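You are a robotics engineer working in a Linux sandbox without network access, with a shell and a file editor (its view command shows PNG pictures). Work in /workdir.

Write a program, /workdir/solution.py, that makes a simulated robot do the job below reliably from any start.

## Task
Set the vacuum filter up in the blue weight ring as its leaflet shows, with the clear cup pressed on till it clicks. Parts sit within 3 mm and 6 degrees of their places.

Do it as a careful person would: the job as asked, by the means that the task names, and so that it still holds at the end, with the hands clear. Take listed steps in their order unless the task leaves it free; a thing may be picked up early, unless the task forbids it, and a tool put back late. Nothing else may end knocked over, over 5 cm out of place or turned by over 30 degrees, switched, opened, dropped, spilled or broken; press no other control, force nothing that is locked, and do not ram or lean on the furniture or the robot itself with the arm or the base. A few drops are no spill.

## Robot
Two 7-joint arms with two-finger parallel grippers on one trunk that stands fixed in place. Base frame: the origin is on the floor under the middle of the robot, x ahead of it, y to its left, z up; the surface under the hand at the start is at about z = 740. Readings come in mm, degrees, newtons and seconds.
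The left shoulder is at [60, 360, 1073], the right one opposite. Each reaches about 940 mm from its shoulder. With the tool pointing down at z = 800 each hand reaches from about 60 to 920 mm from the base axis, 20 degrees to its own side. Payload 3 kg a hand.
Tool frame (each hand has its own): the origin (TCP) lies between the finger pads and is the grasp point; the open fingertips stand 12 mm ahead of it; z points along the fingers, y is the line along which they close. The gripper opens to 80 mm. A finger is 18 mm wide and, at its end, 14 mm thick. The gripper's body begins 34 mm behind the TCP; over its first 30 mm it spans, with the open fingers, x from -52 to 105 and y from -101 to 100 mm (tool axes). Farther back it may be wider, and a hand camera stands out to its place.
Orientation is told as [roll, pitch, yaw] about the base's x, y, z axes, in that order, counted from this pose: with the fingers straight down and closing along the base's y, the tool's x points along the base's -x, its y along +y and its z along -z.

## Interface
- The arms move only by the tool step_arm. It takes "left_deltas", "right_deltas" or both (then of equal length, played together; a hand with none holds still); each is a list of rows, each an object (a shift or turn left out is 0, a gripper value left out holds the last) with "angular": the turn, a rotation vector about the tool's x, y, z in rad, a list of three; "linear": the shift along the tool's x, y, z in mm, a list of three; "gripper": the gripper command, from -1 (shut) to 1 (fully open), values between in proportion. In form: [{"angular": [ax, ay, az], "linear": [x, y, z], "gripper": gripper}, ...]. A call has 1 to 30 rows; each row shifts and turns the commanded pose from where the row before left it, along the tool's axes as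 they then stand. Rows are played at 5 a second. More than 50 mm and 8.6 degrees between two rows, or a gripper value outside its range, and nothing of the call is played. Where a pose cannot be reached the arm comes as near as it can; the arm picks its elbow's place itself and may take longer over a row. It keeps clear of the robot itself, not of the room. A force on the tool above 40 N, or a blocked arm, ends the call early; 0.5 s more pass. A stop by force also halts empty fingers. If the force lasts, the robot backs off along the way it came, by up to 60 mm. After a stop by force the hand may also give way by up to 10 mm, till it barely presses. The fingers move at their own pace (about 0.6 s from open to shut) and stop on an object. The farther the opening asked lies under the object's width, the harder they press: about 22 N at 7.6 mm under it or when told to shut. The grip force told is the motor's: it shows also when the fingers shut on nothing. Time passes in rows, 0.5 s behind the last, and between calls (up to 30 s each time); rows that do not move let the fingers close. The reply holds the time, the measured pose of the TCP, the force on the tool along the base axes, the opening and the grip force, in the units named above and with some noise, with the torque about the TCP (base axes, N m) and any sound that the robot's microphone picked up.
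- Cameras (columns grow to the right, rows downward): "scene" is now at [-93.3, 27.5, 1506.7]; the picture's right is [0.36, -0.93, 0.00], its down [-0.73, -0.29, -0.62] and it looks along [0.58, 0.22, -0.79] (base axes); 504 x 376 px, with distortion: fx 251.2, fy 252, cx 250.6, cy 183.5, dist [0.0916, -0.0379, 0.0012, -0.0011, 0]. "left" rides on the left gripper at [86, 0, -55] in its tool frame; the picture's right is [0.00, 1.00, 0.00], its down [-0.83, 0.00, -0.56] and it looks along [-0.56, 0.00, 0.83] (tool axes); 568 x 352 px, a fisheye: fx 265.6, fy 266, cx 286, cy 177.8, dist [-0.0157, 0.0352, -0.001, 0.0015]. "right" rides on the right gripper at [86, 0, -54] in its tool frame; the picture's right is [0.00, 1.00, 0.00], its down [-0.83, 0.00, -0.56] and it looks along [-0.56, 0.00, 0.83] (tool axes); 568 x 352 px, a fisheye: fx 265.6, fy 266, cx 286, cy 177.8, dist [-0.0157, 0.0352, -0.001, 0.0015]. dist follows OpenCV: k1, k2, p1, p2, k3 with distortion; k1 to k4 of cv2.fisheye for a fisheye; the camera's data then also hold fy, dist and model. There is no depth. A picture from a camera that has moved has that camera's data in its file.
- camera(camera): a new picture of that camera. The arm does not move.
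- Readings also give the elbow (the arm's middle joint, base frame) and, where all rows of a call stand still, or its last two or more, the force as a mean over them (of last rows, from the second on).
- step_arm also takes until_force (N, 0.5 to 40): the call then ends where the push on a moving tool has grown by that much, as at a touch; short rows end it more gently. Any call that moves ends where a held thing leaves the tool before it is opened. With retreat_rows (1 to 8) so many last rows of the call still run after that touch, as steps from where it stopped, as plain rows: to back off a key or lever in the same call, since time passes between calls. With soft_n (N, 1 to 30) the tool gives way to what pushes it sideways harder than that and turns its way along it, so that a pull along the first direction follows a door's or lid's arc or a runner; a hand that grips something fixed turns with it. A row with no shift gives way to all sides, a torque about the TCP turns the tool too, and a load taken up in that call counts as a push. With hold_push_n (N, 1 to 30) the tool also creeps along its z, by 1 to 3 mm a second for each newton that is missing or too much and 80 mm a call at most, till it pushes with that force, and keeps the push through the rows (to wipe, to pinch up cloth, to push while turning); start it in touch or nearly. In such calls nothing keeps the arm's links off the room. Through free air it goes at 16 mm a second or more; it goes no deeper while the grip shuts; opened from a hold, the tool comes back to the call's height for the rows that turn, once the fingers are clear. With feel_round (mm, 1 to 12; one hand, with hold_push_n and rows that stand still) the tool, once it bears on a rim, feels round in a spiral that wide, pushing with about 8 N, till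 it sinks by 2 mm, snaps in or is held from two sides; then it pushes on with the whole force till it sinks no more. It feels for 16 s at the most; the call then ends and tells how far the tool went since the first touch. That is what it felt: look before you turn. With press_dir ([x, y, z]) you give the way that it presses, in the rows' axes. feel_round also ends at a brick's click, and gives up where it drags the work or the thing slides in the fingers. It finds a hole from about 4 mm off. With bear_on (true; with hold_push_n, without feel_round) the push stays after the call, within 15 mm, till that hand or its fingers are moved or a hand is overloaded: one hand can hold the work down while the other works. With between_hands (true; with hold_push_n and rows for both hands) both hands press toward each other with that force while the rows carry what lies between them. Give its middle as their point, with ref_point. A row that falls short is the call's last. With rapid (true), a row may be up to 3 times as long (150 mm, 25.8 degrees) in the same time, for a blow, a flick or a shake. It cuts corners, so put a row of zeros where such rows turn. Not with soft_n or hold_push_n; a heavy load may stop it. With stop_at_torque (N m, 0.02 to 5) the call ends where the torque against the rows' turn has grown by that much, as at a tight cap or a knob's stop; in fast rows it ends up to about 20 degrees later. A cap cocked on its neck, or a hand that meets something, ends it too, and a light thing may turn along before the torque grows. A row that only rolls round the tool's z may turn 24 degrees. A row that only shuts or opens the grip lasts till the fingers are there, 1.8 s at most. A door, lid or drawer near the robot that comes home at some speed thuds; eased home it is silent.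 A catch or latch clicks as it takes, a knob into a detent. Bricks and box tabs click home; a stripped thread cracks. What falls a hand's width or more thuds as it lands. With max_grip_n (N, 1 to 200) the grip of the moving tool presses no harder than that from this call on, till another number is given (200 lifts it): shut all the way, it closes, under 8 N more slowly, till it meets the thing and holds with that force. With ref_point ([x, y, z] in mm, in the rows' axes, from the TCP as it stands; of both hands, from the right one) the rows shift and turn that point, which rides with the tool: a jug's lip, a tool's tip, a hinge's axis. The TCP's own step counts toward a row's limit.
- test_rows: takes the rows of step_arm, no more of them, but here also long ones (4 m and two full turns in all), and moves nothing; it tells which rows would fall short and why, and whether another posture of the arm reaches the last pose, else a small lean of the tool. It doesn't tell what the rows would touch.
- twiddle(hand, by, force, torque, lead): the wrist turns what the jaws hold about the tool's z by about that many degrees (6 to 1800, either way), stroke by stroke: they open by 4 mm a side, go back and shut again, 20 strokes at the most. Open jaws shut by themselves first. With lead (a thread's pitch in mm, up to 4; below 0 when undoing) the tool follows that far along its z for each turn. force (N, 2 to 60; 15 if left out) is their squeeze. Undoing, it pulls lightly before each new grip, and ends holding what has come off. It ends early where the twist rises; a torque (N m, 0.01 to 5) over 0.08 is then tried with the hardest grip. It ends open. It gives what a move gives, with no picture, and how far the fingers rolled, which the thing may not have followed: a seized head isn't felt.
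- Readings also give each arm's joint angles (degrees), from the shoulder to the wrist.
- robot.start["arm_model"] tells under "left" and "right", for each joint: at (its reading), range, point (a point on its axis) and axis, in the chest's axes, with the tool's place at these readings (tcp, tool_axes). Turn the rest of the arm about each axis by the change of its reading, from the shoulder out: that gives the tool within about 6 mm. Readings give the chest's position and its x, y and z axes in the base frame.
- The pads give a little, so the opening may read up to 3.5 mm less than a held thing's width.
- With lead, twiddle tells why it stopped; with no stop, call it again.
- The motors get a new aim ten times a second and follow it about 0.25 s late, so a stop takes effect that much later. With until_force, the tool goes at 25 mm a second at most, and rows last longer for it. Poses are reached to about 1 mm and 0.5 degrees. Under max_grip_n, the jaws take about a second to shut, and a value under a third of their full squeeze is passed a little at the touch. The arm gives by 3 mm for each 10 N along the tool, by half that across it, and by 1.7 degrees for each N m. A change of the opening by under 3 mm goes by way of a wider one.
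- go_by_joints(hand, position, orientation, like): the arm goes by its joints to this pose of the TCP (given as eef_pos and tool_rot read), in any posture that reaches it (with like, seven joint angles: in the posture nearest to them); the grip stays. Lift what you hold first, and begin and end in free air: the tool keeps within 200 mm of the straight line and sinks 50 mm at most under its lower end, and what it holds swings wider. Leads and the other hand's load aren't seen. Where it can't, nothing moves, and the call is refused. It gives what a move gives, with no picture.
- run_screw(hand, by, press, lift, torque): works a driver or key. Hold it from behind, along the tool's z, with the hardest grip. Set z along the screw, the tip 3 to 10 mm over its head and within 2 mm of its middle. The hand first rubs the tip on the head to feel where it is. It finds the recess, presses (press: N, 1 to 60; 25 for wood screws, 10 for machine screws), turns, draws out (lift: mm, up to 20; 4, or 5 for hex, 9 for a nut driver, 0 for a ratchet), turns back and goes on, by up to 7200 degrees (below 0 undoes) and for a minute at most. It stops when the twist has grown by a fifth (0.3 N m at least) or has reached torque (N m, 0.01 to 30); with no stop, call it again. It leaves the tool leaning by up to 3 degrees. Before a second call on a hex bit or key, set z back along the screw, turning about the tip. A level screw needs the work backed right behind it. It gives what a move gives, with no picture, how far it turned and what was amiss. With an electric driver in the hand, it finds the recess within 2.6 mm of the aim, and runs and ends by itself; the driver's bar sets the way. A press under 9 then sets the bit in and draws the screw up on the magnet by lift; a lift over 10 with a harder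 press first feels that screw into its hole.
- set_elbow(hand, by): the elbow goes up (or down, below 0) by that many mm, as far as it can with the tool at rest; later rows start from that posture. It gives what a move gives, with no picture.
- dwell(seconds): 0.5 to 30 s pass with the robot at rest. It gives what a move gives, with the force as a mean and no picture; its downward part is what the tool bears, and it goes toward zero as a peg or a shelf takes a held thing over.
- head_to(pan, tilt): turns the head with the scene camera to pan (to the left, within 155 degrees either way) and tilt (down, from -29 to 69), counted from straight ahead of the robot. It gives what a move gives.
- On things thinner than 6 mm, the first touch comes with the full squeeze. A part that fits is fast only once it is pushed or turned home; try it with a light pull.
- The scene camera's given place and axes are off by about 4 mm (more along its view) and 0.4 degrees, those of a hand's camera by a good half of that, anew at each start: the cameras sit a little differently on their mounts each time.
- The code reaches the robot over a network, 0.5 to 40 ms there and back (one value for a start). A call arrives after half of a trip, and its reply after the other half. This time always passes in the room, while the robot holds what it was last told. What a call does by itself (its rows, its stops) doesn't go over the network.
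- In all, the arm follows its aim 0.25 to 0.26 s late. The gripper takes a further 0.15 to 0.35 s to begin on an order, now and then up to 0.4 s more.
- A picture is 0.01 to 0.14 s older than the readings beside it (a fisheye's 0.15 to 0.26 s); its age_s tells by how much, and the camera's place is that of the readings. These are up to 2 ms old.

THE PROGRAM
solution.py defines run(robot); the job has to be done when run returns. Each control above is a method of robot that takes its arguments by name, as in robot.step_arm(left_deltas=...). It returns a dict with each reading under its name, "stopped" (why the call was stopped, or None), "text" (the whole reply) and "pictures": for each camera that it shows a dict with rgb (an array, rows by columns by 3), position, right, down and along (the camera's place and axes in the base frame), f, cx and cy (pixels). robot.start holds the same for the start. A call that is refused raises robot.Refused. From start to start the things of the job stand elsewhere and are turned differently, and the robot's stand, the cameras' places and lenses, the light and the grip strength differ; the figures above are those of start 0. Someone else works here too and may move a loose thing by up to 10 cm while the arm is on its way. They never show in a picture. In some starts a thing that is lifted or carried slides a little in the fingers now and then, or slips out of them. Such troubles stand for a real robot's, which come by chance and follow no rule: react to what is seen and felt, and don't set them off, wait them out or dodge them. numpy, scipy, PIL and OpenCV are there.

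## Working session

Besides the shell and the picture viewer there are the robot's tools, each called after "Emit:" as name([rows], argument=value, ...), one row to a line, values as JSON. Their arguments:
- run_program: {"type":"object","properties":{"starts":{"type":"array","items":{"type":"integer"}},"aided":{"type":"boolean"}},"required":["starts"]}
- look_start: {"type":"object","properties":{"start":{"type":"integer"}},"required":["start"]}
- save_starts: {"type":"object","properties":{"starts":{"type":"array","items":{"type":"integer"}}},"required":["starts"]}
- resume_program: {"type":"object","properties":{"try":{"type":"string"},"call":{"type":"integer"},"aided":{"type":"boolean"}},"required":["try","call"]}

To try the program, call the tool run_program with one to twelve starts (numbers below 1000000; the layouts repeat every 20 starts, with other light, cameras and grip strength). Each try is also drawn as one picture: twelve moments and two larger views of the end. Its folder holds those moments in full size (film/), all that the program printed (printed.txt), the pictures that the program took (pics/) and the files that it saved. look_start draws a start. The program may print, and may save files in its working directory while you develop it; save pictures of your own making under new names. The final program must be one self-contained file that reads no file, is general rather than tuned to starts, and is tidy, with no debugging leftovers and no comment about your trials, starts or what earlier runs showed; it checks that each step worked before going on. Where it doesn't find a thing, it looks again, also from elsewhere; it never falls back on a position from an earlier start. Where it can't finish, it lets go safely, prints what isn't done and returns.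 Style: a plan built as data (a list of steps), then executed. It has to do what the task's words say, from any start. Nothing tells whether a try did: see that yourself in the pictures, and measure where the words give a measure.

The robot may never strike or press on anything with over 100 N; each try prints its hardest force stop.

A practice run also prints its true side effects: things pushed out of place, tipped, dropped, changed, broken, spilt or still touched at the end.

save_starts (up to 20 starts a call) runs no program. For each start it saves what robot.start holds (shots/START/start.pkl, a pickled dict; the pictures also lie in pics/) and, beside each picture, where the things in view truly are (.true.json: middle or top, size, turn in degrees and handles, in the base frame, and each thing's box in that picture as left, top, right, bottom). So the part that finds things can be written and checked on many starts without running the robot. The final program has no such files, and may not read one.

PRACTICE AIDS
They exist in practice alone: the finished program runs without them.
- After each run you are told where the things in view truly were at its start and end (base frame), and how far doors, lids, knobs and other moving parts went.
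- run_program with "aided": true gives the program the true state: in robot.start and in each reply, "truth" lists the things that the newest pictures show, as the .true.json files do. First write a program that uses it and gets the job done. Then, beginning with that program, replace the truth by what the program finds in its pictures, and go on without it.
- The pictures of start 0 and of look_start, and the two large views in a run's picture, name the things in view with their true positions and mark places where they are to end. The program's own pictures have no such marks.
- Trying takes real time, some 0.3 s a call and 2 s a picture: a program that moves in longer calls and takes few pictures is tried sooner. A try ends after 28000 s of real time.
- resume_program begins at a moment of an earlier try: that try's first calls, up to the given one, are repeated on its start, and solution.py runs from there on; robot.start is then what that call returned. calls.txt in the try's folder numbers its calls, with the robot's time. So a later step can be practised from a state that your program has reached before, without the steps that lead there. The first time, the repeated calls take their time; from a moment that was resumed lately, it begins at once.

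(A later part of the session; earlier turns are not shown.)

```bash
cd /workdir; head -c 29000 dev/p5.py
```

```text
# ------------------------------------------------------------------------------------ the bench

SURVEY = {'left': ((380, 320), (620, 320), (620, 40)), 'right': ((380, 40), (380, -240), (620, -240))}
SAFE_HEIGHT = 1070
WORK_AREA = np.array([200, -520]), np.array([880, 560])


class Bench:
    """What is known of the table, and how the arms get about over it."""

    def __init__(self, robot):
        self.link = Link(robot)
        self.arms = [Arm(self.link, side) for side in ('left', 'right')]
        self.places = {}        # part: its pose, if it is in no hand and has not gone astray
        self.astray = {}        # part: the point near which it has to be looked for
        self.laid_out = {}      # part: its pose at the beginning
        self.stack = [RING]     # the parts that are in place, from the bottom up
        self.hold = None
        self.clutter = None

    def lose(self, part, near):
        self.places.pop(part, None)
        self.astray[part] = np.array(near)

    def seat(self, step):
        return self.places[step.onto].shifted(step.seat * UP)

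    def top(self):
        return max(self.places[part].at(part.height)[2] for part in self.stack)

    def others(self, part):
        """The parts that may hide this one."""
        known = dict(self.places)
        if self.hold:
            known[self.hold.part] = self.hold.pose()
        return [(other, pose) for other, pose in known.items() if other is not part and 'glass' not in other.colour]

    def distance(self, points, spare=()):
        """How far each point is from the clutter and from the parts, each taken as a row of columns."""
        nearest = self.clutter.distance(points)
        for part, pose in self.places.items():
            if part not in spare:
                radii, heights = np.array(part.profile if pose.tilt > 20 else [(part.radius, part.height)]).T
                centres = pose.at(heights[:, None])
                aside = np.linalg.norm(points[:, None, :2] - centres[:, :2], axis=-1) - radii - 6 * (part is FLASK)
                above = points[:, None, 2] - centres[:, 2] - radii * np.hypot(*pose.axis[:2])
                outside = np.hypot(np.maximum(aside, 0), np.maximum(above, 0))
                nearest = np.minimum(nearest, np.min(outside + np.minimum(np.maximum(aside, above), 0), axis=1))
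        return nearest

    def strain(self, arm, tcp, axes, gap, close=()):
        """How bad a pose of the hand is; close lists parts, with their poses, that the fingers are to work at."""
        effort = arm.effort(tcp, axes)
        if effort == np.inf or not arm.over_table(tcp, axes, gap):
            return np.inf
        for number, (points, radius) in enumerate(arm.shape(tcp, axes, gap)):
            room = self.distance(points, [part for part, _ in close]).min() - radius
            effort += (max(0, (12, 22, 30)[number] - room) / 6) ** 2 + 30 * (room < 2)
            if number > 0:
                room = min([points[:, 2].min() - TABLE - radius]
                           + [part.distance(pose, points).min() for part, pose in close])
                effort += (max(0, 14 - room) / 4) ** 2 if room > 3 else np.inf
        return effort

    def travel(self, arm, tcp, axes):
        """Go up, across and down, no higher than the hand and what it holds need."""
        hold = self.hold if self.hold and self.hold.arm is arm else None

        def clear(point, frame):
            bodies = arm.shape(point, frame, arm.gap) + (((hold.part.hull(hold.pose(point, frame)), 0),) if hold else ())
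            return all(min(self.distance(points).min(), points[:, 2].min() - TABLE) - radius > 18 for points, radius in bodies)

        height = max(arm.tcp[2], tcp[2])
        while self.clutter and height < SAFE_HEIGHT and not all(clear(*pose) for pose in arm.route(
                (np.r_[arm.tcp[:2], height], arm.axes), (np.r_[tcp[:2], height], axes), 15)):
            height += 8
        step = 30 if hold else 42
        arm.move(np.r_[arm.tcp[:2], height], step=step)
        arm.move(np.r_[tcp[:2], height], axes, step)
        arm.move(tcp, axes, step)

    def withdraw(self, arm):
        """Take the arm aside, by its joints if its wrist has got into a corner."""
        if np.linalg.norm(arm.tcp - arm.rest) > 20:
            if abs(self.link.readings[arm.side + '_joint angles'][4]) < 120:
                self.travel(arm, arm.rest, FINGERS_DOWN)
            else:
                arm.play(arm.rows([(np.r_[arm.tcp[:2], SAFE_HEIGHT + 30], arm.axes)], 40))
                self.link.call('go_by_joints', hand=arm.side, position=arm.rest.tolist(), orientation=[0, 0, 0],
                               like=arm.first_posture)

    def make_way(self, arm):
        for other in self.arms:
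            if other is not arm:
                self.withdraw(other)

    def best_reachable(self, options):
        """Of options (cost, arm, tcp, axes, ...), the cheapest that its arm can get to, or None."""
        for option in sorted((option for option in options if option[0] < np.inf), key=lambda option: option[0])[:12]:
            arm, tcp, axes = option[1:4]
            self.make_way(arm)
            if arm.reaches(tcp, axes):
                return option
            note('unreach', None, None, arm.side, tcp, tool_angles(axes), self.link.readings['text'][:170])
        return None

    def free_spot(self):
        """The roomiest place on the table between the arms."""
        xs = [pose.foot[0] for pose in self.laid_out.values()]
        spots = grid_points((max(min(xs) + 40, 400), -220), (max(xs), 260), 15, TABLE + 10).reshape(-1, 3)
        room = np.minimum(self.distance(spots), 110) + 0.4 * np.minimum(self.distance(spots + 60 * UP), 150)
        return spots[np.argmax(room - 0.1 * np.linalg.norm(spots[:, :2] - [500, 0], axis=1)), :2]


# --------------------------------------------------------------------------------------- looking

def overview(bench):
    """Pictures of the whole work area."""
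    views = []
    for arm in bench.arms:
        if not (bench.hold and bench.hold.arm is arm):
            bench.make_way(arm)
            for spot in SURVEY[arm.side]:
                bench.travel(arm, np.r_[spot, SAFE_HEIGHT], tool_axes([0, 8, 0]))
                views.append(arm.look())
    return views


def look_at(bench, point, height, count):
    """Pictures of a point from several sides, taken from about that height over it."""
    views = []
    for _ in range(count):
        options = []
        for arm, twist, rise, back in product(bench.arms, range(-120, 121, 30), (0, 40, 80, 130), (40, 110)):
            if not (bench.hold and bench.hold.arm is arm):
                axes = tool_axes([0, 0, arm.bearing(point)[0] + twist])
                tcp = point + back * axes[:, 0] + (height + rise) * UP
                again = sum(12 * max(0, view.axes[:, 0] @ axes[:, 0]) ** 2 for view in views)
                cost = rise / 20 + back / 35 + again + 3 * (np.linalg.norm(arm.tcp - arm.rest) < 20)
                options.append((cost + bench.strain(arm, tcp, axes, 80), arm, tcp, axes))
        option = bench.best_reachable(options)
        if option:
            _, arm, tcp, axes = option[:4]
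            bench.travel(arm, tcp, axes)
            views.append(arm.look())
    return views


def calibrate_at_ring(bench, arm):
    """Find how the camera sits on this hand; return whether the ring was there to do it with."""
    bench.make_way(arm)
    ring = bench.places[RING]
    heading, distance = arm.bearing(ring.foot)
    spot = ring.foot[:2] - max(0, distance - 690) * unit(ring.foot[:2] - arm.shoulder[:2])
    views = []
    for twist, height in ((-45, 260), (-45, 145), (45, 145), (45, 260)):
        bench.travel(arm, np.r_[spot, TABLE + height], tool_axes([0, 0, heading + twist]))
        views.append(arm.look())
    fit = calibrate(arm.camera, views, ring)
    note('cal', RING, fit, arm.camera.error)
    if fit.support > 0.7:
        bench.places[RING] = fit.pose
    else:
        arm.camera.error = np.zeros(6)
    return fit.support > 0.7


def survey(bench):
    """Find all parts and the clutter, and calibrate the hand cameras."""
    for arm in bench.arms:
        arm.move(np.r_[arm.tcp[:2], max(arm.tcp[2], SAFE_HEIGHT)])
        arm.open(80)
    views, places = overview(bench), {}
    for part in [RING] + [step.part for step in PLAN]:
        z, found = TABLE + part.rest, []
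        for score, xy in likely_places(part, views, z, *WORK_AREA)[:3]:
            fit = fit_pose(part, views, upright(xy, z), sideways(4))
            found.append((score + fit.support, fit.pose))
        if not found:
            raise Setback(f'the {part.name} is not to be seen')
        places[part] = max(found, key=lambda entry: entry[0])[1]
    bench.places, bench.clutter = places, Clutter(views, places)
    if not all(calibrate_at_ring(bench, arm) for arm in bench.arms[::-1]):
        raise Setback('the weight ring is not where it was seen')
    for step in PLAN:
        places[step.part] = fit_pose(step.part, views, places[step.part], sideways(2)).pose
    bench.laid_out = dict(places)


def suspects(bench, part, views, low, high):
    """Spots in the box where the part may stand or lie, best first."""
    size = min(part.radius, 0.45 * part.height + 8)
    lying = replace(part, probes=((0.8 * size, size),))
    found = [entry for shape, z in {(part, TABLE), (part, TABLE + part.rest), (lying, TABLE)}
             for entry in likely_places(shape, views, z, low, high)[:4]]
    spots = [pose.foot[:2] for other, pose in bench.places.items() if other is not RING and not other.rest]
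    known = len(spots)
    for _, xy in sorted(found, key=lambda entry: 0.4 * (bench.clutter.distance(np.r_[entry[1], TABLE + 10][None])[0] == 0) - entry[0]):
        if all(np.linalg.norm(xy - spot) > 25 for spot in spots):
            spots.append(xy)
    return spots[known:]


def identify(bench, part, spot, rises=None):
    """Look closely whether the part is at the spot, in whatever pose; if so, note its place."""
    if rises is None:
        raised = [pose for other, pose in bench.laid_out.items() if other.rest] + [bench.places.get(RING, bench.laid_out[RING])]
        rises = range(0, 57 if any(np.linalg.norm(spot - pose.foot[:2]) < 75 for pose in raised) else 15, 7)
    views = look_at(bench, np.r_[spot, TABLE + rises[0]], max(part.height + 50, 125), 3)
    if not views:
        return False
    fit = any_pose(part, views, spot, rises, bench.others(part), lambda pose: bench.distance(part.hull(pose)).min() < 12)
    share = colour_share(part, views, fit.pose)
    note('identify', part, fit, 'at', spot, 'share %.2f' % share)
    if fit.support < part.sure + 0.1 * ('glass' not in part.colour) or share < 0.2:
        return False
    bench.places[part] = upright(fit.pose.foot, fit.pose.foot[2]) if fit.pose.tilt < 2.5 else fit.pose
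    del bench.astray[part]
    return True


def find(bench, step):
    """Look for a part that has gone astray: on the stack, around where it was last, then all over the table."""
    part, near = step.part, bench.astray[step.part]
    if step.onto in bench.stack and np.linalg.norm(near[:2] - bench.seat(step).foot[:2]) < 60:
        seat = bench.seat(step).foot
        if identify(bench, part, seat[:2], np.arange(seat[2], bench.top() + 8, 6) - TABLE):
            return
    tried = []
    for everywhere in (False, True):
        views = overview(bench) if everywhere else look_at(bench, np.r_[near[:2], TABLE], 270, 3)
        box = WORK_AREA if everywhere else (near[:2] - 200, near[:2] + 200)
        spots = [spot for spot in suspects(bench, part, views, *box) if all(np.linalg.norm(spot - old) > 20 for old in tried)]
        for spot in spots[:4 if everywhere else 2]:
            tried.append(spot)
            if identify(bench, part, spot):
                return
    raise Setback(f'the {part.name} is not to be found')


def check_seated(bench, step, views):
    """Whether the views show the part in its place; if so, note exactly where."""
    part, seat, others = step.part, bench.seat(step), bench.others(step.part)
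    fit = fit_pose(part, views, seat, 1.5 * np.eye(3), sideways(2.5), part.middle(seat), others)
    note('placed', part, fit, 'off', part.middle(fit.pose) - part.middle(seat))
    if fit.support < part.sure or np.linalg.norm(part.middle(fit.pose) - part.middle(seat)) > 2.6 or fit.pose.tilt > 5:
        return False
    bench.places[part] = fit_pose(part, views, seat, sideways(1.5), others=others).pose
    return True


def check_stack(bench):
    """Find the ring again, and count parts that are no longer in place on it as astray."""
    ring = bench.places[RING]
    views = look_at(bench, ring.foot, bench.top() - TABLE + 70, 2)
    fit = fit_pose(RING, views, ring, sideways(3), others=bench.others(RING))
    if fit.support < RING.sure:
        views = overview(bench)
        fit = max((fit_pose(RING, views, upright(xy, TABLE), sideways(4))
                   for _, xy in likely_places(RING, views, TABLE, *WORK_AREA)[:3]), key=lambda fit: fit.support, default=fit)
    note('ring', RING, fit)
    if fit.support < RING.sure:
        raise Setback('the weight ring is not to be found')
    for part in bench.stack:
        bench.places[part] = bench.places[part].shifted(fit.pose.foot - ring.foot)
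    if np.linalg.norm(fit.pose.foot - ring.foot) > 10:
        views = look_at(bench, fit.pose.foot, bench.top() - TABLE + 70, 2)
    while len(bench.stack) > 1 and not check_seated(bench, PLAN[len(bench.stack) - 2], views):
        bench.lose(bench.stack.pop(), fit.pose.foot)


# -------------------------------------------------------------------------------------- handling

def ways_to_hold(arm, part, band, lean):
    """Holds by that band with the tool leaning so much from the part's axis, the deepest first."""
    height, width = band
    axes = tool_axes([0, lean, 0])
    for ahead in (3.5, 6, 8.5, 10.8):
        tcp = height * UP - ahead * axes[:, 2]
        if part.distance(upright((0, 0), 0), arm.fingers(tcp, axes, width + 4)).min() > 1.2:
            yield ahead, Hold(arm, part, width, Pose(-tcp @ axes, axes.T))


def ways_to_seat(bench, step, hold, spacing=10):
    """Options (cost, arm, tcp, axes) with which the held part stands in its place."""
    if hold.width != step.part.grips[0][1]:
        return []
    close = [(part, bench.places[part]) for part in bench.stack]
    tools = [hold.tool(bench.seat(step).spun(spin)) for spin in range(0, 360, spacing)]
    return [(bench.strain(hold.arm, *tool, hold.opening, close), hold.arm, *tool) for tool in tools]


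def least_tilted(hold, spot):
    """The most upright pose in which the hand can let go of the part on the table."""
    poses = []
    for pitch, drop in product(range(-70, 71, 10), (0, 8)):
        pose = resting(hold.part, spot, tool_axes([0, pitch, 0]) @ hold.local.frame).shifted(drop * UP)
        if hold.arm.over_table(*hold.tool(pose.shifted(-4 * UP * (not hold.part.flat))), hold.opening):
            poses.append((pose.tilt + drop, pose))
    return min(poses, key=lambda entry: entry[0], default=(0, None))[1]


def choose_hold(bench, step):
    """The hold with which the part goes straight to its place, or else gets as upright as may be."""
    part, pose = step.part, bench.places[step.part]
    if part.flat and pose.tilt > 90:
        pose = Pose(pose.at(part.height), pose.frame @ FINGERS_DOWN)
    pose = Pose(pose.foot, leaning(pose.tilt, np.degrees(np.arctan2(pose.axis[1], pose.axis[0]))))
    options, least = [], np.inf
    for direct in (True, False):
        leans = range(-60, 61, 10) if direct else range(-180, 180, 10)
        for lean, arm, band in product(sorted([0] if part.flat else leans, key=abs), bench.arms, part.grips[:1 if direct else None]):
            penalty = (lean / 10) ** 2 / (1 + pose.tilt / 10)
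            for ahead, hold in ways_to_hold(arm, part, band, lean) if penalty < least + 3 or not direct else ():
                spun = [pose.spun(spin) for spin in range(0, 360, 10) if abs(pose.spun(spin).frame[2, 1]) < 0.12]
                takes = [(bench.strain(arm, *hold.tool(p), hold.opening, [(part, p)]), p) for p in spun]
                if min(cost for cost, _ in takes) < np.inf:
                    if direct:
                        after = penalty + min(option[0] for option in ways_to_seat(bench, step, hold, 30))
                    else:
                        down = least_tilted(hold, pose.foot[:2])
                        after = down.tilt if down else np.inf
                    options += [(cost + after + ahead, arm, *hold.tool(p), hold, p) for cost, p in takes]
                    least = min(least, min(cost for cost, _ in takes) + after)
        option = bench.best_reachable([option for option in options if option[0] < (90 if direct else np.inf)])
        if option:
            note('grasp', part, None, 'direct', direct, option[1].side, 'cost %.1f' % option[0], tool_angles(option[3]).round(), 'lean %.0f' % angle_between(option[4].local.axis, -UP), option[4].width)
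            return option[4:]
        options = []
    raise Setback(f'no hand gets at the {part.name}')


def take(bench, step):
    """Come down over the part, measure it twice on the way, grip it and lift it."""
    part = step.part
    hold, pose = choose_hold(bench, step)
    arm, views = hold.arm, []
    tcp, axes = hold.tool(pose)
    clear = part.hull(pose)[:, 2].max() + 8 - arm.fingers(tcp, axes, 0)[:, 2].min()
    bench.travel(arm, tcp + (clear + 45) * UP, axes)
    for rise in (clear + 45, clear):
        arm.move(hold.tool(pose)[0] + rise * UP, axes, 20, within=2)
        views.append(arm.look())
        fit = refit(part, views[-1:], pose, bench.others(part))
        note('look', part, fit)
        if fit.points > 40 and fit.support < part.sure:
            bench.lose(part, pose.foot)
            raise Setback(f'the {part.name} is no longer where it was')
        fit = refit(part, views, pose, bench.others(part))
        pose = Pose(fit.pose.foot, pose.frame if pose.tilt < 0.01 else fit.pose.frame)
    bench.lose(part, pose.foot)
    tcp, axes = hold.tool(pose)
    arm.open(hold.opening)
    arm.move(tcp + clear * UP, axes, 20, within=0.8)
    if arm.feel(tcp, axes, 6):
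        raise Setback(f'the fingers met something beside the {part.name}')
    arm.move(tcp, axes, within=0.6)
    arm.close()
    if not hold.is_firm():
        raise Setback(f'the fingers did not get hold of the {part.name} (gap {arm.gap})')
    hold.set_pose(pose)
    hold.local.foot[1] = 0
    bench.hold = hold
    del bench.astray[part]
    arm.move(arm.tcp + (50 if part is BASE else 20) * UP, axes, 12)


def measure_hold(bench, view, trust):
    """See how the part sits in the fingers: it may have slid down, or, unless trust prevails, have shifted or turned."""
    hold = bench.hold
    if not hold.is_firm():
        raise Setback(f'the {hold.part.name} has slipped')
    pose, others, (x, y, z) = hold.pose(), bench.others(hold.part), hold.arm.axes.T
    slid = fit_pose(hold.part, [view], pose.shifted(-3 * UP), [3.5 * UP], others=others)
    free = fit_pose(hold.part, [view], slid.pose, [2 * x, 0.7 * y, 2 * z], [4 * y, 1.5 * x], hold.arm.tcp, others)
    moved = np.linalg.norm((free.pose.foot - slid.pose.foot)[:2]) > 2 or angle_between(free.pose.axis, pose.axis) > 3.5
    fit = free if not trust or moved and free.support > slid.support + 0.1 else slid
    note('slid', hold.part, slid, 'by', slid.pose.foot - pose.foot, hold=pose)
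    note('free', hold.part, free, 'by', free.pose.foot - slid.pose.foot, 'USED' * (fit is free))
    if fit.support > hold.part.sure:
        hold.set_pose(fit.pose)


def let_go(bench):
    """Open the hand and lift it clear; the part counts as astray till it has been seen."""
    hold, bench.hold = bench.hold, None
    bench.lose(hold.part, hold.part.middle(hold.pose()))
    hold.arm.open(hold.opening)
    hold.arm.move(hold.arm.tcp + 55 * UP, step=15)


def set_aside(bench):
    """Put the held part down on a free spot, as upright as the hand allows."""
    hold, spot = bench.hold, bench.free_spot()
    pose = least_tilted(hold, spot) or resting(hold.part, spot, hold.pose().frame)
    poses = [resting(hold.part, spot, leaning(0, heading) @ pose.frame).shifted((hold.part.lowest(pose) - TABLE) * UP)
             for heading in range(0, 360, 15)]
    option = bench.best_reachable([(bench.strain(hold.arm, *hold.tool(pose), hold.opening), hold.arm, *hold.tool(pose))
                                   for pose in poses])
    tcp, axes = option[2:] if option else hold.tool(resting(hold.part, spot, hold.pose().frame))
    note('aside', hold.part, None, spot, 'tilt %.0f' % pose.tilt, tool_angles(axes).round(), option and option[0])
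    bench.travel(hold.arm, tcp + 25 * UP, axes)
    hold.arm.feel(tcp - 2 * UP, axes, 3)
    let_go(bench)


def lower_into_place(bench, step, axes, trust):
    """Line the part up over its seat and feel it down; return whether it went all the way."""
    hold, part, arm = bench.hold, step.part, bench.hold.arm

    def levelled():
        """The tool's pose with the part upright in its place; a plate is let go with the fingertips on the rim."""
        axis = axes @ hold.local.axis
        frame = turn(angle_between(axis, UP) * unit(np.cross(axis, UP))) @ axes
        seat = bench.seat(step).foot
        aim = seat + np.r_[np.clip(bench.places[RING].foot[:2] - seat[:2], -0.5, 0.5), 0]
        tcp = aim - frame @ hold.local.foot
        return np.r_[tcp[:2], max(tcp[2], bench.places[BASE].at(BASE.height)[2] + arm.FINGERTIP)] if part.flat else tcp, frame

    entry = 0 if part.flat else bench.top() - bench.seat(step).foot[2]
    tcp, axes = levelled()
    bench.travel(arm, tcp + (entry + 22) * UP, axes)
    view = arm.look()
    measure_hold(bench, view, trust)
    fit = fit_pose(step.onto, [view], bench.places[step.onto], sideways(1.5), others=bench.others(step.onto))
    note('target', step.onto, fit)
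    if fit.points > 40:
        if fit.support < 0.75 * step.onto.sure:
            raise Setback(f'the {step.onto.name} is no longer where it was')
        if trust or hold.arm.axes[2, 2] < -0.9:
            bench.places[step.onto] = fit.pose
    tcp, axes = levelled()
    arm.move(tcp + (entry + 4) * UP, axes, 10, within=0.5)
    touched = entry > 12 and arm.feel(tcp + 5 * UP, axes, step.push, 4)
    if entry > 12 and not touched:
        arm.move(tcp + 5 * UP, axes, within=0.5)
    touched = touched or arm.feel(tcp - 6 * UP, axes, step.push, 3)
    if touched and step.clicks and not bench.link.clicks:
        arm.feel(arm.tcp - 8 * UP, axes, 15, 2)
    note('down', part, None, 'off', arm.tcp - tcp, touched, 'clicks', bench.link.clicks)
    if touched and arm.tcp[2] - tcp[2] > 2.5 and not part.flat:
        measure_hold(bench, arm.look(), trust)
        tcp, axes = levelled()
    return touched and arm.tcp[2] - tcp[2] < 2.5 or step.clicks and bench.link.clicks > 0


def set_in_place(bench, step):
    """Bring the held part to its seat, let go and check; if the hold does not allow that, put it down for a new one."""
    arm = bench.hold.arm
    option = bench.best_reachable([(cost + (angle_between(axes[:, 1], arm.axes[:, 1]) / 100) ** 2, arm, tcp, axes)
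                                   for cost, arm, tcp, axes in ways_to_seat(bench, step, bench.hold)])
    if option is None:
        set_aside(bench)
        return
    bench.link.clicks = 0
    for attempt in range(3):
        if lower_into_place(bench, step, option[3], trust=attempt == 0):
            break
        arm.move(arm.tcp + 20 * UP, step=10)
    else:
        set_aside(bench)
        raise Setback(f'the {step.part.name} does not go into its place')
    let_go(bench)
    if not (check_seated(bench, step, [arm.look()])
            or check_seated(bench, step, look_at(bench, bench.seat(step).foot, step.part.height + 70, 2))):
        raise Setback(f'the {step.part.name} does not sit right')
    del bench.astray[step.part]
    bench.stack.append(step.part)


def regroup(bench):
    """After a setback: note what has slipped, lift the hands clear and see what still stands."""
    if bench.hold and not bench.hold.is_firm():
        bench.lose(bench.hold.part, bench.hold.arm.tcp)
        bench.hold = None
    for arm in bench.arms:
        if arm.tcp[2] < SAFE_HEIGHT - 20:
            if not (bench.hold and bench.hold.arm is arm):
                arm.open(arm.gap + 16)
            arm.play(arm.rows([(arm.tcp + 60 * UP, arm.axes)], 15))
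        if not (bench.hold and bench.hold.arm is arm):
            arm.open(80)
    if bench.laid_out:
        check_stack(bench)


# -------------------------------------------------------------------------------------- the plan

@dataclass(frozen=True)
class Step:
    part: Part
    onto: Part
    seat: float             # height of the part's foot over the foot of the part that it goes onto
    push: float             # force with which it is set down
    clicks: bool = False


PLAN = (
    Step(FLASK, onto=RING, seat=8, push=5),
    Step(BUNG, onto=FLASK, seat=90, push=6),
    Step(BASE, onto=BUNG, seat=-7, push=6),
    Step(SIEVE, onto=BASE, seat=53, push=3),
    Step(DISC, onto=BASE, seat=57, push=3),
    Step(CUP, onto=BASE, seat=51, push=12, clicks=True),
    Step(LID, onto=CUP, seat=61, push=4),
)
SPARE_ROUNDS = 14


def advance(bench):
    """Do what the first open step of the plan needs next."""
    step = PLAN[len(bench.stack) - 1]
    if bench.hold and bench.hold.part is not step.part:
        set_aside(bench)
    if step.part in bench.astray:
        find(bench, step)
        pose, seat = bench.places[step.part], bench.seat(step)
        if np.linalg.norm(pose.foot - seat.foot) < 2.6 and pose.tilt < 5 and (bench.link.clicks or not step.clicks):
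            bench.places[step.part] = upright(pose.foot, seat.foot[2])
            bench.stack.append(step.part)
            return
    if not bench.hold:
        take(bench, step)
    set_in_place(bench, step)


def run(robot):
    bench, troubled = Bench(robot), False
    for _ in range(len(PLAN) + SPARE_ROUNDS):
        try:
            if troubled:
                regroup(bench)
            if not bench.laid_out:
                survey(bench)
            advance(bench)
            troubled = False
        except Setback as setback:
            print('Setback:', setback)
            note('setback', None, None, setback)
            troubled = True
        if len(bench.stack) > len(PLAN):
            break
    for arm in bench.arms:
        try:
            if bench.hold and bench.hold.arm is arm:
                set_aside(bench)
            bench.withdraw(arm)
        except Setback as setback:
            print('Setback:', setback)
    undone = [step.part.name for step in PLAN if step.part not in bench.stack]
    print('Not in place: ' + ', '.join(undone) if undone else 'The vacuum filter is set up.')
```

```bash
cd /workdir; cat dev/p9.py; cat dev/mk.sh; cat runs/019_start43/notes.txt | cut -c1-200
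```

```text
# ---- development harness
import pickle, traceback
np.set_printoptions(precision=1, suppress=True, linewidth=200)
TN={'flask weight ring':RING,'side-arm flask':FLASK,'rubber bung':BUNG,'funnel base':BASE,'sieve plate':SIEVE,'filter disc':DISC,'funnel cup':CUP,'funnel lid':LID}
DEV=dict(truth={},log=[],calls=0,t=0,notes=[])
NF=[]
def out(*a): NF.append(' '.join(str(x) for x in a))
class Spy:
    def __init__(s,robot): s._r=robot; s.start=robot.start; s.Refused=robot.Refused
    def __getattr__(s,name):
        f=getattr(s._r,name)
        def g(**k):
            r=f(**k); DEV['calls']+=1; DEV['t']=r.get('time_s',DEV['t'])
            t=r.get('truth')
            if t is not None and name=='camera':
                t=t.get('things',t) if isinstance(t,dict) else t
                DEV['all']=t; DEV['truth']={TN[q['name']]:q for q in t if q['name'] in TN}
            hd=[l for l in r.get('text','').split('\n') if 'heard' in l]
            if hd or (r.get('stopped') and 'as much as was asked' not in str(r['stopped'])): out('   [call %d t %.0f]'%(DEV['calls'],DEV['t']),hd,str(r.get('stopped'))[:70],r.get('left_eef_pos'),r.get('right_eef_pos'))
            return r
        return g
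_look=Arm.look
def look(s):
    v=_look(s); DEV['log'].append(dict(tag='',hand=s.side,pic=dict(v.lens),pos=v.tcp,rot=s.link.readings[s.side+'_tool_rot'],gap=v.gap,truth=DEV.get('all',[]),error=s.camera.error.copy(),table=s.camera.table_rgb,call=DEV['calls'],notes=[])); return v
Arm.look=look
def note(tag,part,fit,*more,hold=None):
    o='%4d v%-3d %-8s %-11s'%(DEV['calls'],len(DEV['log'])-1,tag,part.name if part else '')
    t=DEV['truth'].get(part)
    if fit is not None:
        o+=' sup %.2f/%d foot %s tilt %.1f'%(fit.support,fit.points,fit.pose.foot,fit.pose.tilt)
        if t:
            c=np.array(t['centre'],float)
            if part is FLASK: a=np.radians(t['yaw']); c[:2]-=2.5*np.array([np.cos(a),np.sin(a)])
            o+=' err %s ttilt %s'%(fit.pose.at(part.height/2)-c,t['tilt'])
            if hold is not None: o+=' holderr %s'%(hold.at(part.height/2)-c)
        if DEV['log']: DEV['log'][-1]['notes'].append((tag,part.name,fit.pose.foot,fit.pose.frame,None if hold is None else (hold.foot,hold.frame)))
    out(o,*more)
_run=run
def run(robot):
    try: _run(Spy(robot))
    except Exception: out(traceback.format_exc()); print(traceback.format_exc().splitlines()[-1][:150])
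    open('notes.txt','w').write('\n'.join(NF)+'\n')
    pickle.dump(DEV['log'],open('log.pkl','wb'))
cd /workdir; cat dev/p[1-5].py dev/p9.py > solution.py; python3 -c "import ast;ast.parse(open('solution.py').read())"
  40 v9   cal      weight ring sup 0.92/759 foot [541.7 -41.5 740. ] tilt 0.0 err [-0.3 -0.5 -0.4] ttilt 0 [ 2.7  1.7 -4.2 -0.   0.  -0. ]
  55 v13  cal      weight ring sup 0.93/769 foot [541.5 -41.5 740. ] tilt 0.0 err [-0.5 -0.5 -0.4] ttilt 0 [ 1.1  0.  -2.2  0.1 -0.  -0. ]
  58 v13  grasp    flask       direct True right cost 3.5 [ 0.  0. 50.] lean 0 29.5
  62 v14  look     flask       sup 0.62/308 foot [424.2 102.9 740. ] tilt 0.0 err [-0.6  0.1  0.1] ttilt 0
  65 v15  look     flask       sup 0.69/374 foot [424.6 103.4 740. ] tilt 0.0 err [-0.2  0.6  0.1] ttilt 0
  76 v16  slid     flask       sup 0.52/330 foot [542.6 -39.4 786.4] tilt 0.4 err [0.  0.  0.5] ttilt 1 holderr [0.  0.  0.3] by [0.  0.  0.2]
  76 v16  free     flask       sup 0.74/333 foot [541.6 -39.3 787.6] tilt 1.1 err [-1.2 -0.4  1.7] ttilt 1 by [-1.   0.1  1.2] 
  76 v16  target   weight ring sup 0.85/227 foot [541.8 -41.3 740. ] tilt 0.0 err [-0.2 -0.3 -0.4] ttilt 0
  81 v16  down     flask       off [0.3 0.2 0.3] True clicks 0
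  85 v17  placed   flask       sup 0.66/149 foot [541.5 -40.3 748.5] tilt 0.4 err [0.7 0.2 0.6] ttilt 0 off [-0.4  0.7  0.5]
  86 v17  grasp    bung        direct True right cost 16.8 [ 0. 10. 30.] lean 10 35.5
  90 v18  look     bung        sup 0.94/116 foot [421.2 -86.2 740. ] tilt 0.0 err [0.2 0.8 0.5] ttilt 0
  93 v19  look     bung        sup 0.93/132 foot [421.4 -86.4 740. ] tilt 0.0 err [0.4 0.6 0.5] ttilt 0
 106 v20  slid     bung        sup 0.96/76 foot [541.  -40.6 874.3] tilt 0.0 err [ 0.   0.4 -0.2] ttilt 0 holderr [ 0.   0.4 -0.2] by [0. 0. 0.]
 106 v20  free     bung        sup 0.96/79 foot [541.6 -40.1 873.6] tilt 0.4 err [ 0.6  0.9 -0.9] ttilt 0 by [ 0.6  0.5 -0.7] 
 106 v20  target   flask       sup 0.66/119 foot [541.  -40.8 748. ] tilt 0.0 err [ 0.4 -0.1  0.1] ttilt 0
 112 v20  down     bung        off [0.6 0.9 0.4] True clicks 0
 116 v21  placed   bung        sup 0.98/122 foot [541.4 -41.  838.2] tilt 0.8 err [0.3 0.1 0.7] ttilt 0 off [ 0.3 -0.   0.2]
 117 v21  grasp    funnel base direct True right cost 3.5 [ 0.  0. 20.] lean 0 58.5
 121 v22  look     funnel base sup 0.93/240 foot [ 592.2 -214.4  746. ] tilt 0.0 err [ 0.2 -0.4 -0.2] ttilt 0
 124 v23  look     funnel base sup 0.74/283 foot [ 592.2 -214.2  746. ] tilt 0.0 err [ 0.2 -0.2 -0.2] ttilt 0
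 138 v24  slid     funnel base sup 0.72/184 foot [541.  -41.9 883.6] tilt 0.1 err [0.  0.1 0.4] ttilt 0 holderr [0.  0.1 0.1] by [0.  0.  0.3]
 138 v24  free     funnel base sup 0.81/185 foot [542.7 -41.2 882.8] tilt 0.9 err [ 1.3  0.9 -0.4] ttilt 0 by [ 1.8  0.7 -0.8] 
 138 v24  target   bung        sup 0.98/108 foot [541.5 -40.8 838. ] tilt 0.0 err [0.5 0.2 0.5] ttilt 0
 147 v24  down     funnel base off [-0.5  0.1  0.4] True clicks 0
 151 v25  placed   funnel base sup 0.73/261 foot [540.7 -41.7 831.1] tilt 0.7 err [-0.1 -0.5 -0.1] ttilt 0 off [-0.6 -0.7  0.1]
 152 v25  grasp    sieve       direct True right cost 4.7 [ 0.  0. 40.] lean 0 43
 156 v26  look     sieve       sup 0.99/145 foot [ 515.2 -203.3  790. ] tilt 0.0 err [ 0.2 -0.3 -0.2] ttilt 0
 159 v27  look     sieve       sup 0.97/146 foot [ 515.2 -203.2  790. ] tilt 0.0 err [ 0.2 -0.2 -0.2] ttilt 0
 171 v28  slid     sieve       sup 0.98/75 foot [540.6 -39.6 920.2] tilt 0.3 err [0.6 0.4 0.1] ttilt 0 holderr [ 0.6  0.4 -0.5] by [0.  0.  0.6]
 171 v28  free     sieve       sup 1.00/74 foot [540.8 -39.1 919.8] tilt 0.4 err [ 0.8  0.9 -0.3] ttilt 0 by [ 0.3  0.5 -0.4] 
 171 v28  target   funnel base sup 0.73/199 foot [541.4 -41.  831. ] tilt 0.0 err [ 0.4  0.  -0.2] ttilt 0
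 176 v28  down     sieve       off [-0.7 -0.9  0.7] True clicks 0
 180 v29  placed   sieve       sup 0.80/143 foot [542.2 -39.8 883.7] tilt 3.1 err [ 0.3  1.2 -0.5] ttilt 0 off [ 0.9  1.2 -0.3]
 183 v29  grasp    filter disc direct True left cost 3.9 [  -0.   -0. -100.] lean 0 43
 187 v30  look     filter disc sup 0.90/141 foot [ 440.4 -192.2  790. ] tilt 0.0 err [-0.6  0.8 -0. ] ttilt 0
 190 v31  look     filter disc sup 0.94/143 foot [ 440.4 -192.5  790. ] tilt 0.0 err [-0.6  0.5 -0. ] ttilt 0
 204 v32  slid     filter disc sup 0.96/77 foot [540.4 -38.7 916.6] tilt 0.1 err [-0.6  0.3  0.6] ttilt 0 holderr [-0.6  0.3  0.1] by [0.  0.  0.5]
 204 v32  free     filter disc sup 1.00/77 foot [540.3 -39.1 916.3] tilt 0.4 err [-0.7 -0.1  0.3] ttilt 0 by [-0.1 -0.4 -0.3] 
 204 v32  target   funnel base sup 0.78/175 foot [541.1 -41.  831. ] tilt 0.0 err [ 0.1  0.  -0.2] ttilt 0
 209 v32  down     filter disc off [-0.3 -0.2  0.7] True clicks 0
 213 v33  placed   filter disc sup 0.81/140 foot [538.9 -39.1 891. ] tilt 1.6 err [-2.1  3.   3. ] ttilt 0 off [-2.1  1.9  3. ]
 221 v35  placed   filter disc sup 0.67/203 foot [539.5 -40.9 888.8] tilt 1.6 err [-1.6  1.2  0.8] ttilt 0 off [-1.6  0.2  0.8]
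 222 v35  grasp    cup         direct True left cost 3.5 [ -0.   0. -60.] lean 0 48.5
 226 v36  look     cup         sup 0.91/325 foot [317.7 -92.5 740. ] tilt 0.0 err [-0.3  0.5  0.2] ttilt 0
 229 v37  look     cup         sup 0.87/410 foot [317.7 -92.3 740. ] tilt 0.0 err [-0.3  0.7  0.2] ttilt 0
 240 v38  slid     cup         sup 0.61/219 foot [540.9 -41.6 917.9] tilt 0.1 err [-0.1  0.4  1.1] ttilt 0 holderr [-0.1  0.4  0.6] by [0.  0.  0.5]
 240 v38  free     cup         sup 0.61/220 foot [541.  -41.7 917.7] tilt 0.1 err [-0.1  0.2  0.9] ttilt 0 by [ 0.  -0.1 -0.2] 
 240 v38  target   funnel base sup 0.80/215 foot [540.8 -41.  831. ] tilt 0.0 err [-0.2  0.  -0.2] ttilt 0
   [call 242 t 375] ['heard: snap'] None [541.3, -41.5, 933.3] [383.7, -499.8, 1079.8]
 242 v38  down     cup         off [-0.  -0.4  0.2] False clicks 1
 247 v39  placed   cup         sup 0.73/351 foot [541.4 -41.3 882. ] tilt 0.2 err [-0.6  0.6  0.2] ttilt 0 off [ 0.6 -0.4 -0. ]
 250 v39  grasp    lid         direct True right cost 3.5 [ 0.  0. 60.] lean 0 15
 254 v40  look     lid         sup 0.98/202 foot [320.2 136.1 740. ] tilt 0.0 err [0.2 1.1 0.6] ttilt 0
 258 v41  look     lid         sup 0.81/205 foot [320.4 136.5 740. ] tilt 0.0 err [0.4 1.5 0.6] ttilt 0
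 268 v42  slid     lid         sup 0.90/104 foot [542.1 -41.7 970.4] tilt 0.2 err [ 0.2  1.2 -1. ] ttilt 0 holderr [0.2 1.2 0.7] by [ 0.   0.  -1.7]
 268 v42  free     lid         sup 0.97/100 foot [541.6 -42.2 972. ] tilt 1.0 err [-0.5  0.6  0.6] ttilt 0 by [-0.5 -0.5  1.6] 
 268 v42  target   cup         sup 0.69/253 foot [541.7 -41.3 882. ] tilt 0.0 err [-0.3  0.7  0.2] ttilt 0
 273 v42  down     lid         off [ 0.8 -0.3 -1.4] True clicks 0
 277 v43  placed   lid         sup 0.98/222 foot [541.6 -42.2 943.3] tilt 1.0 err [-0.6 -0.3  0.9] ttilt 0 off [-0.3 -0.9  0.3]
```

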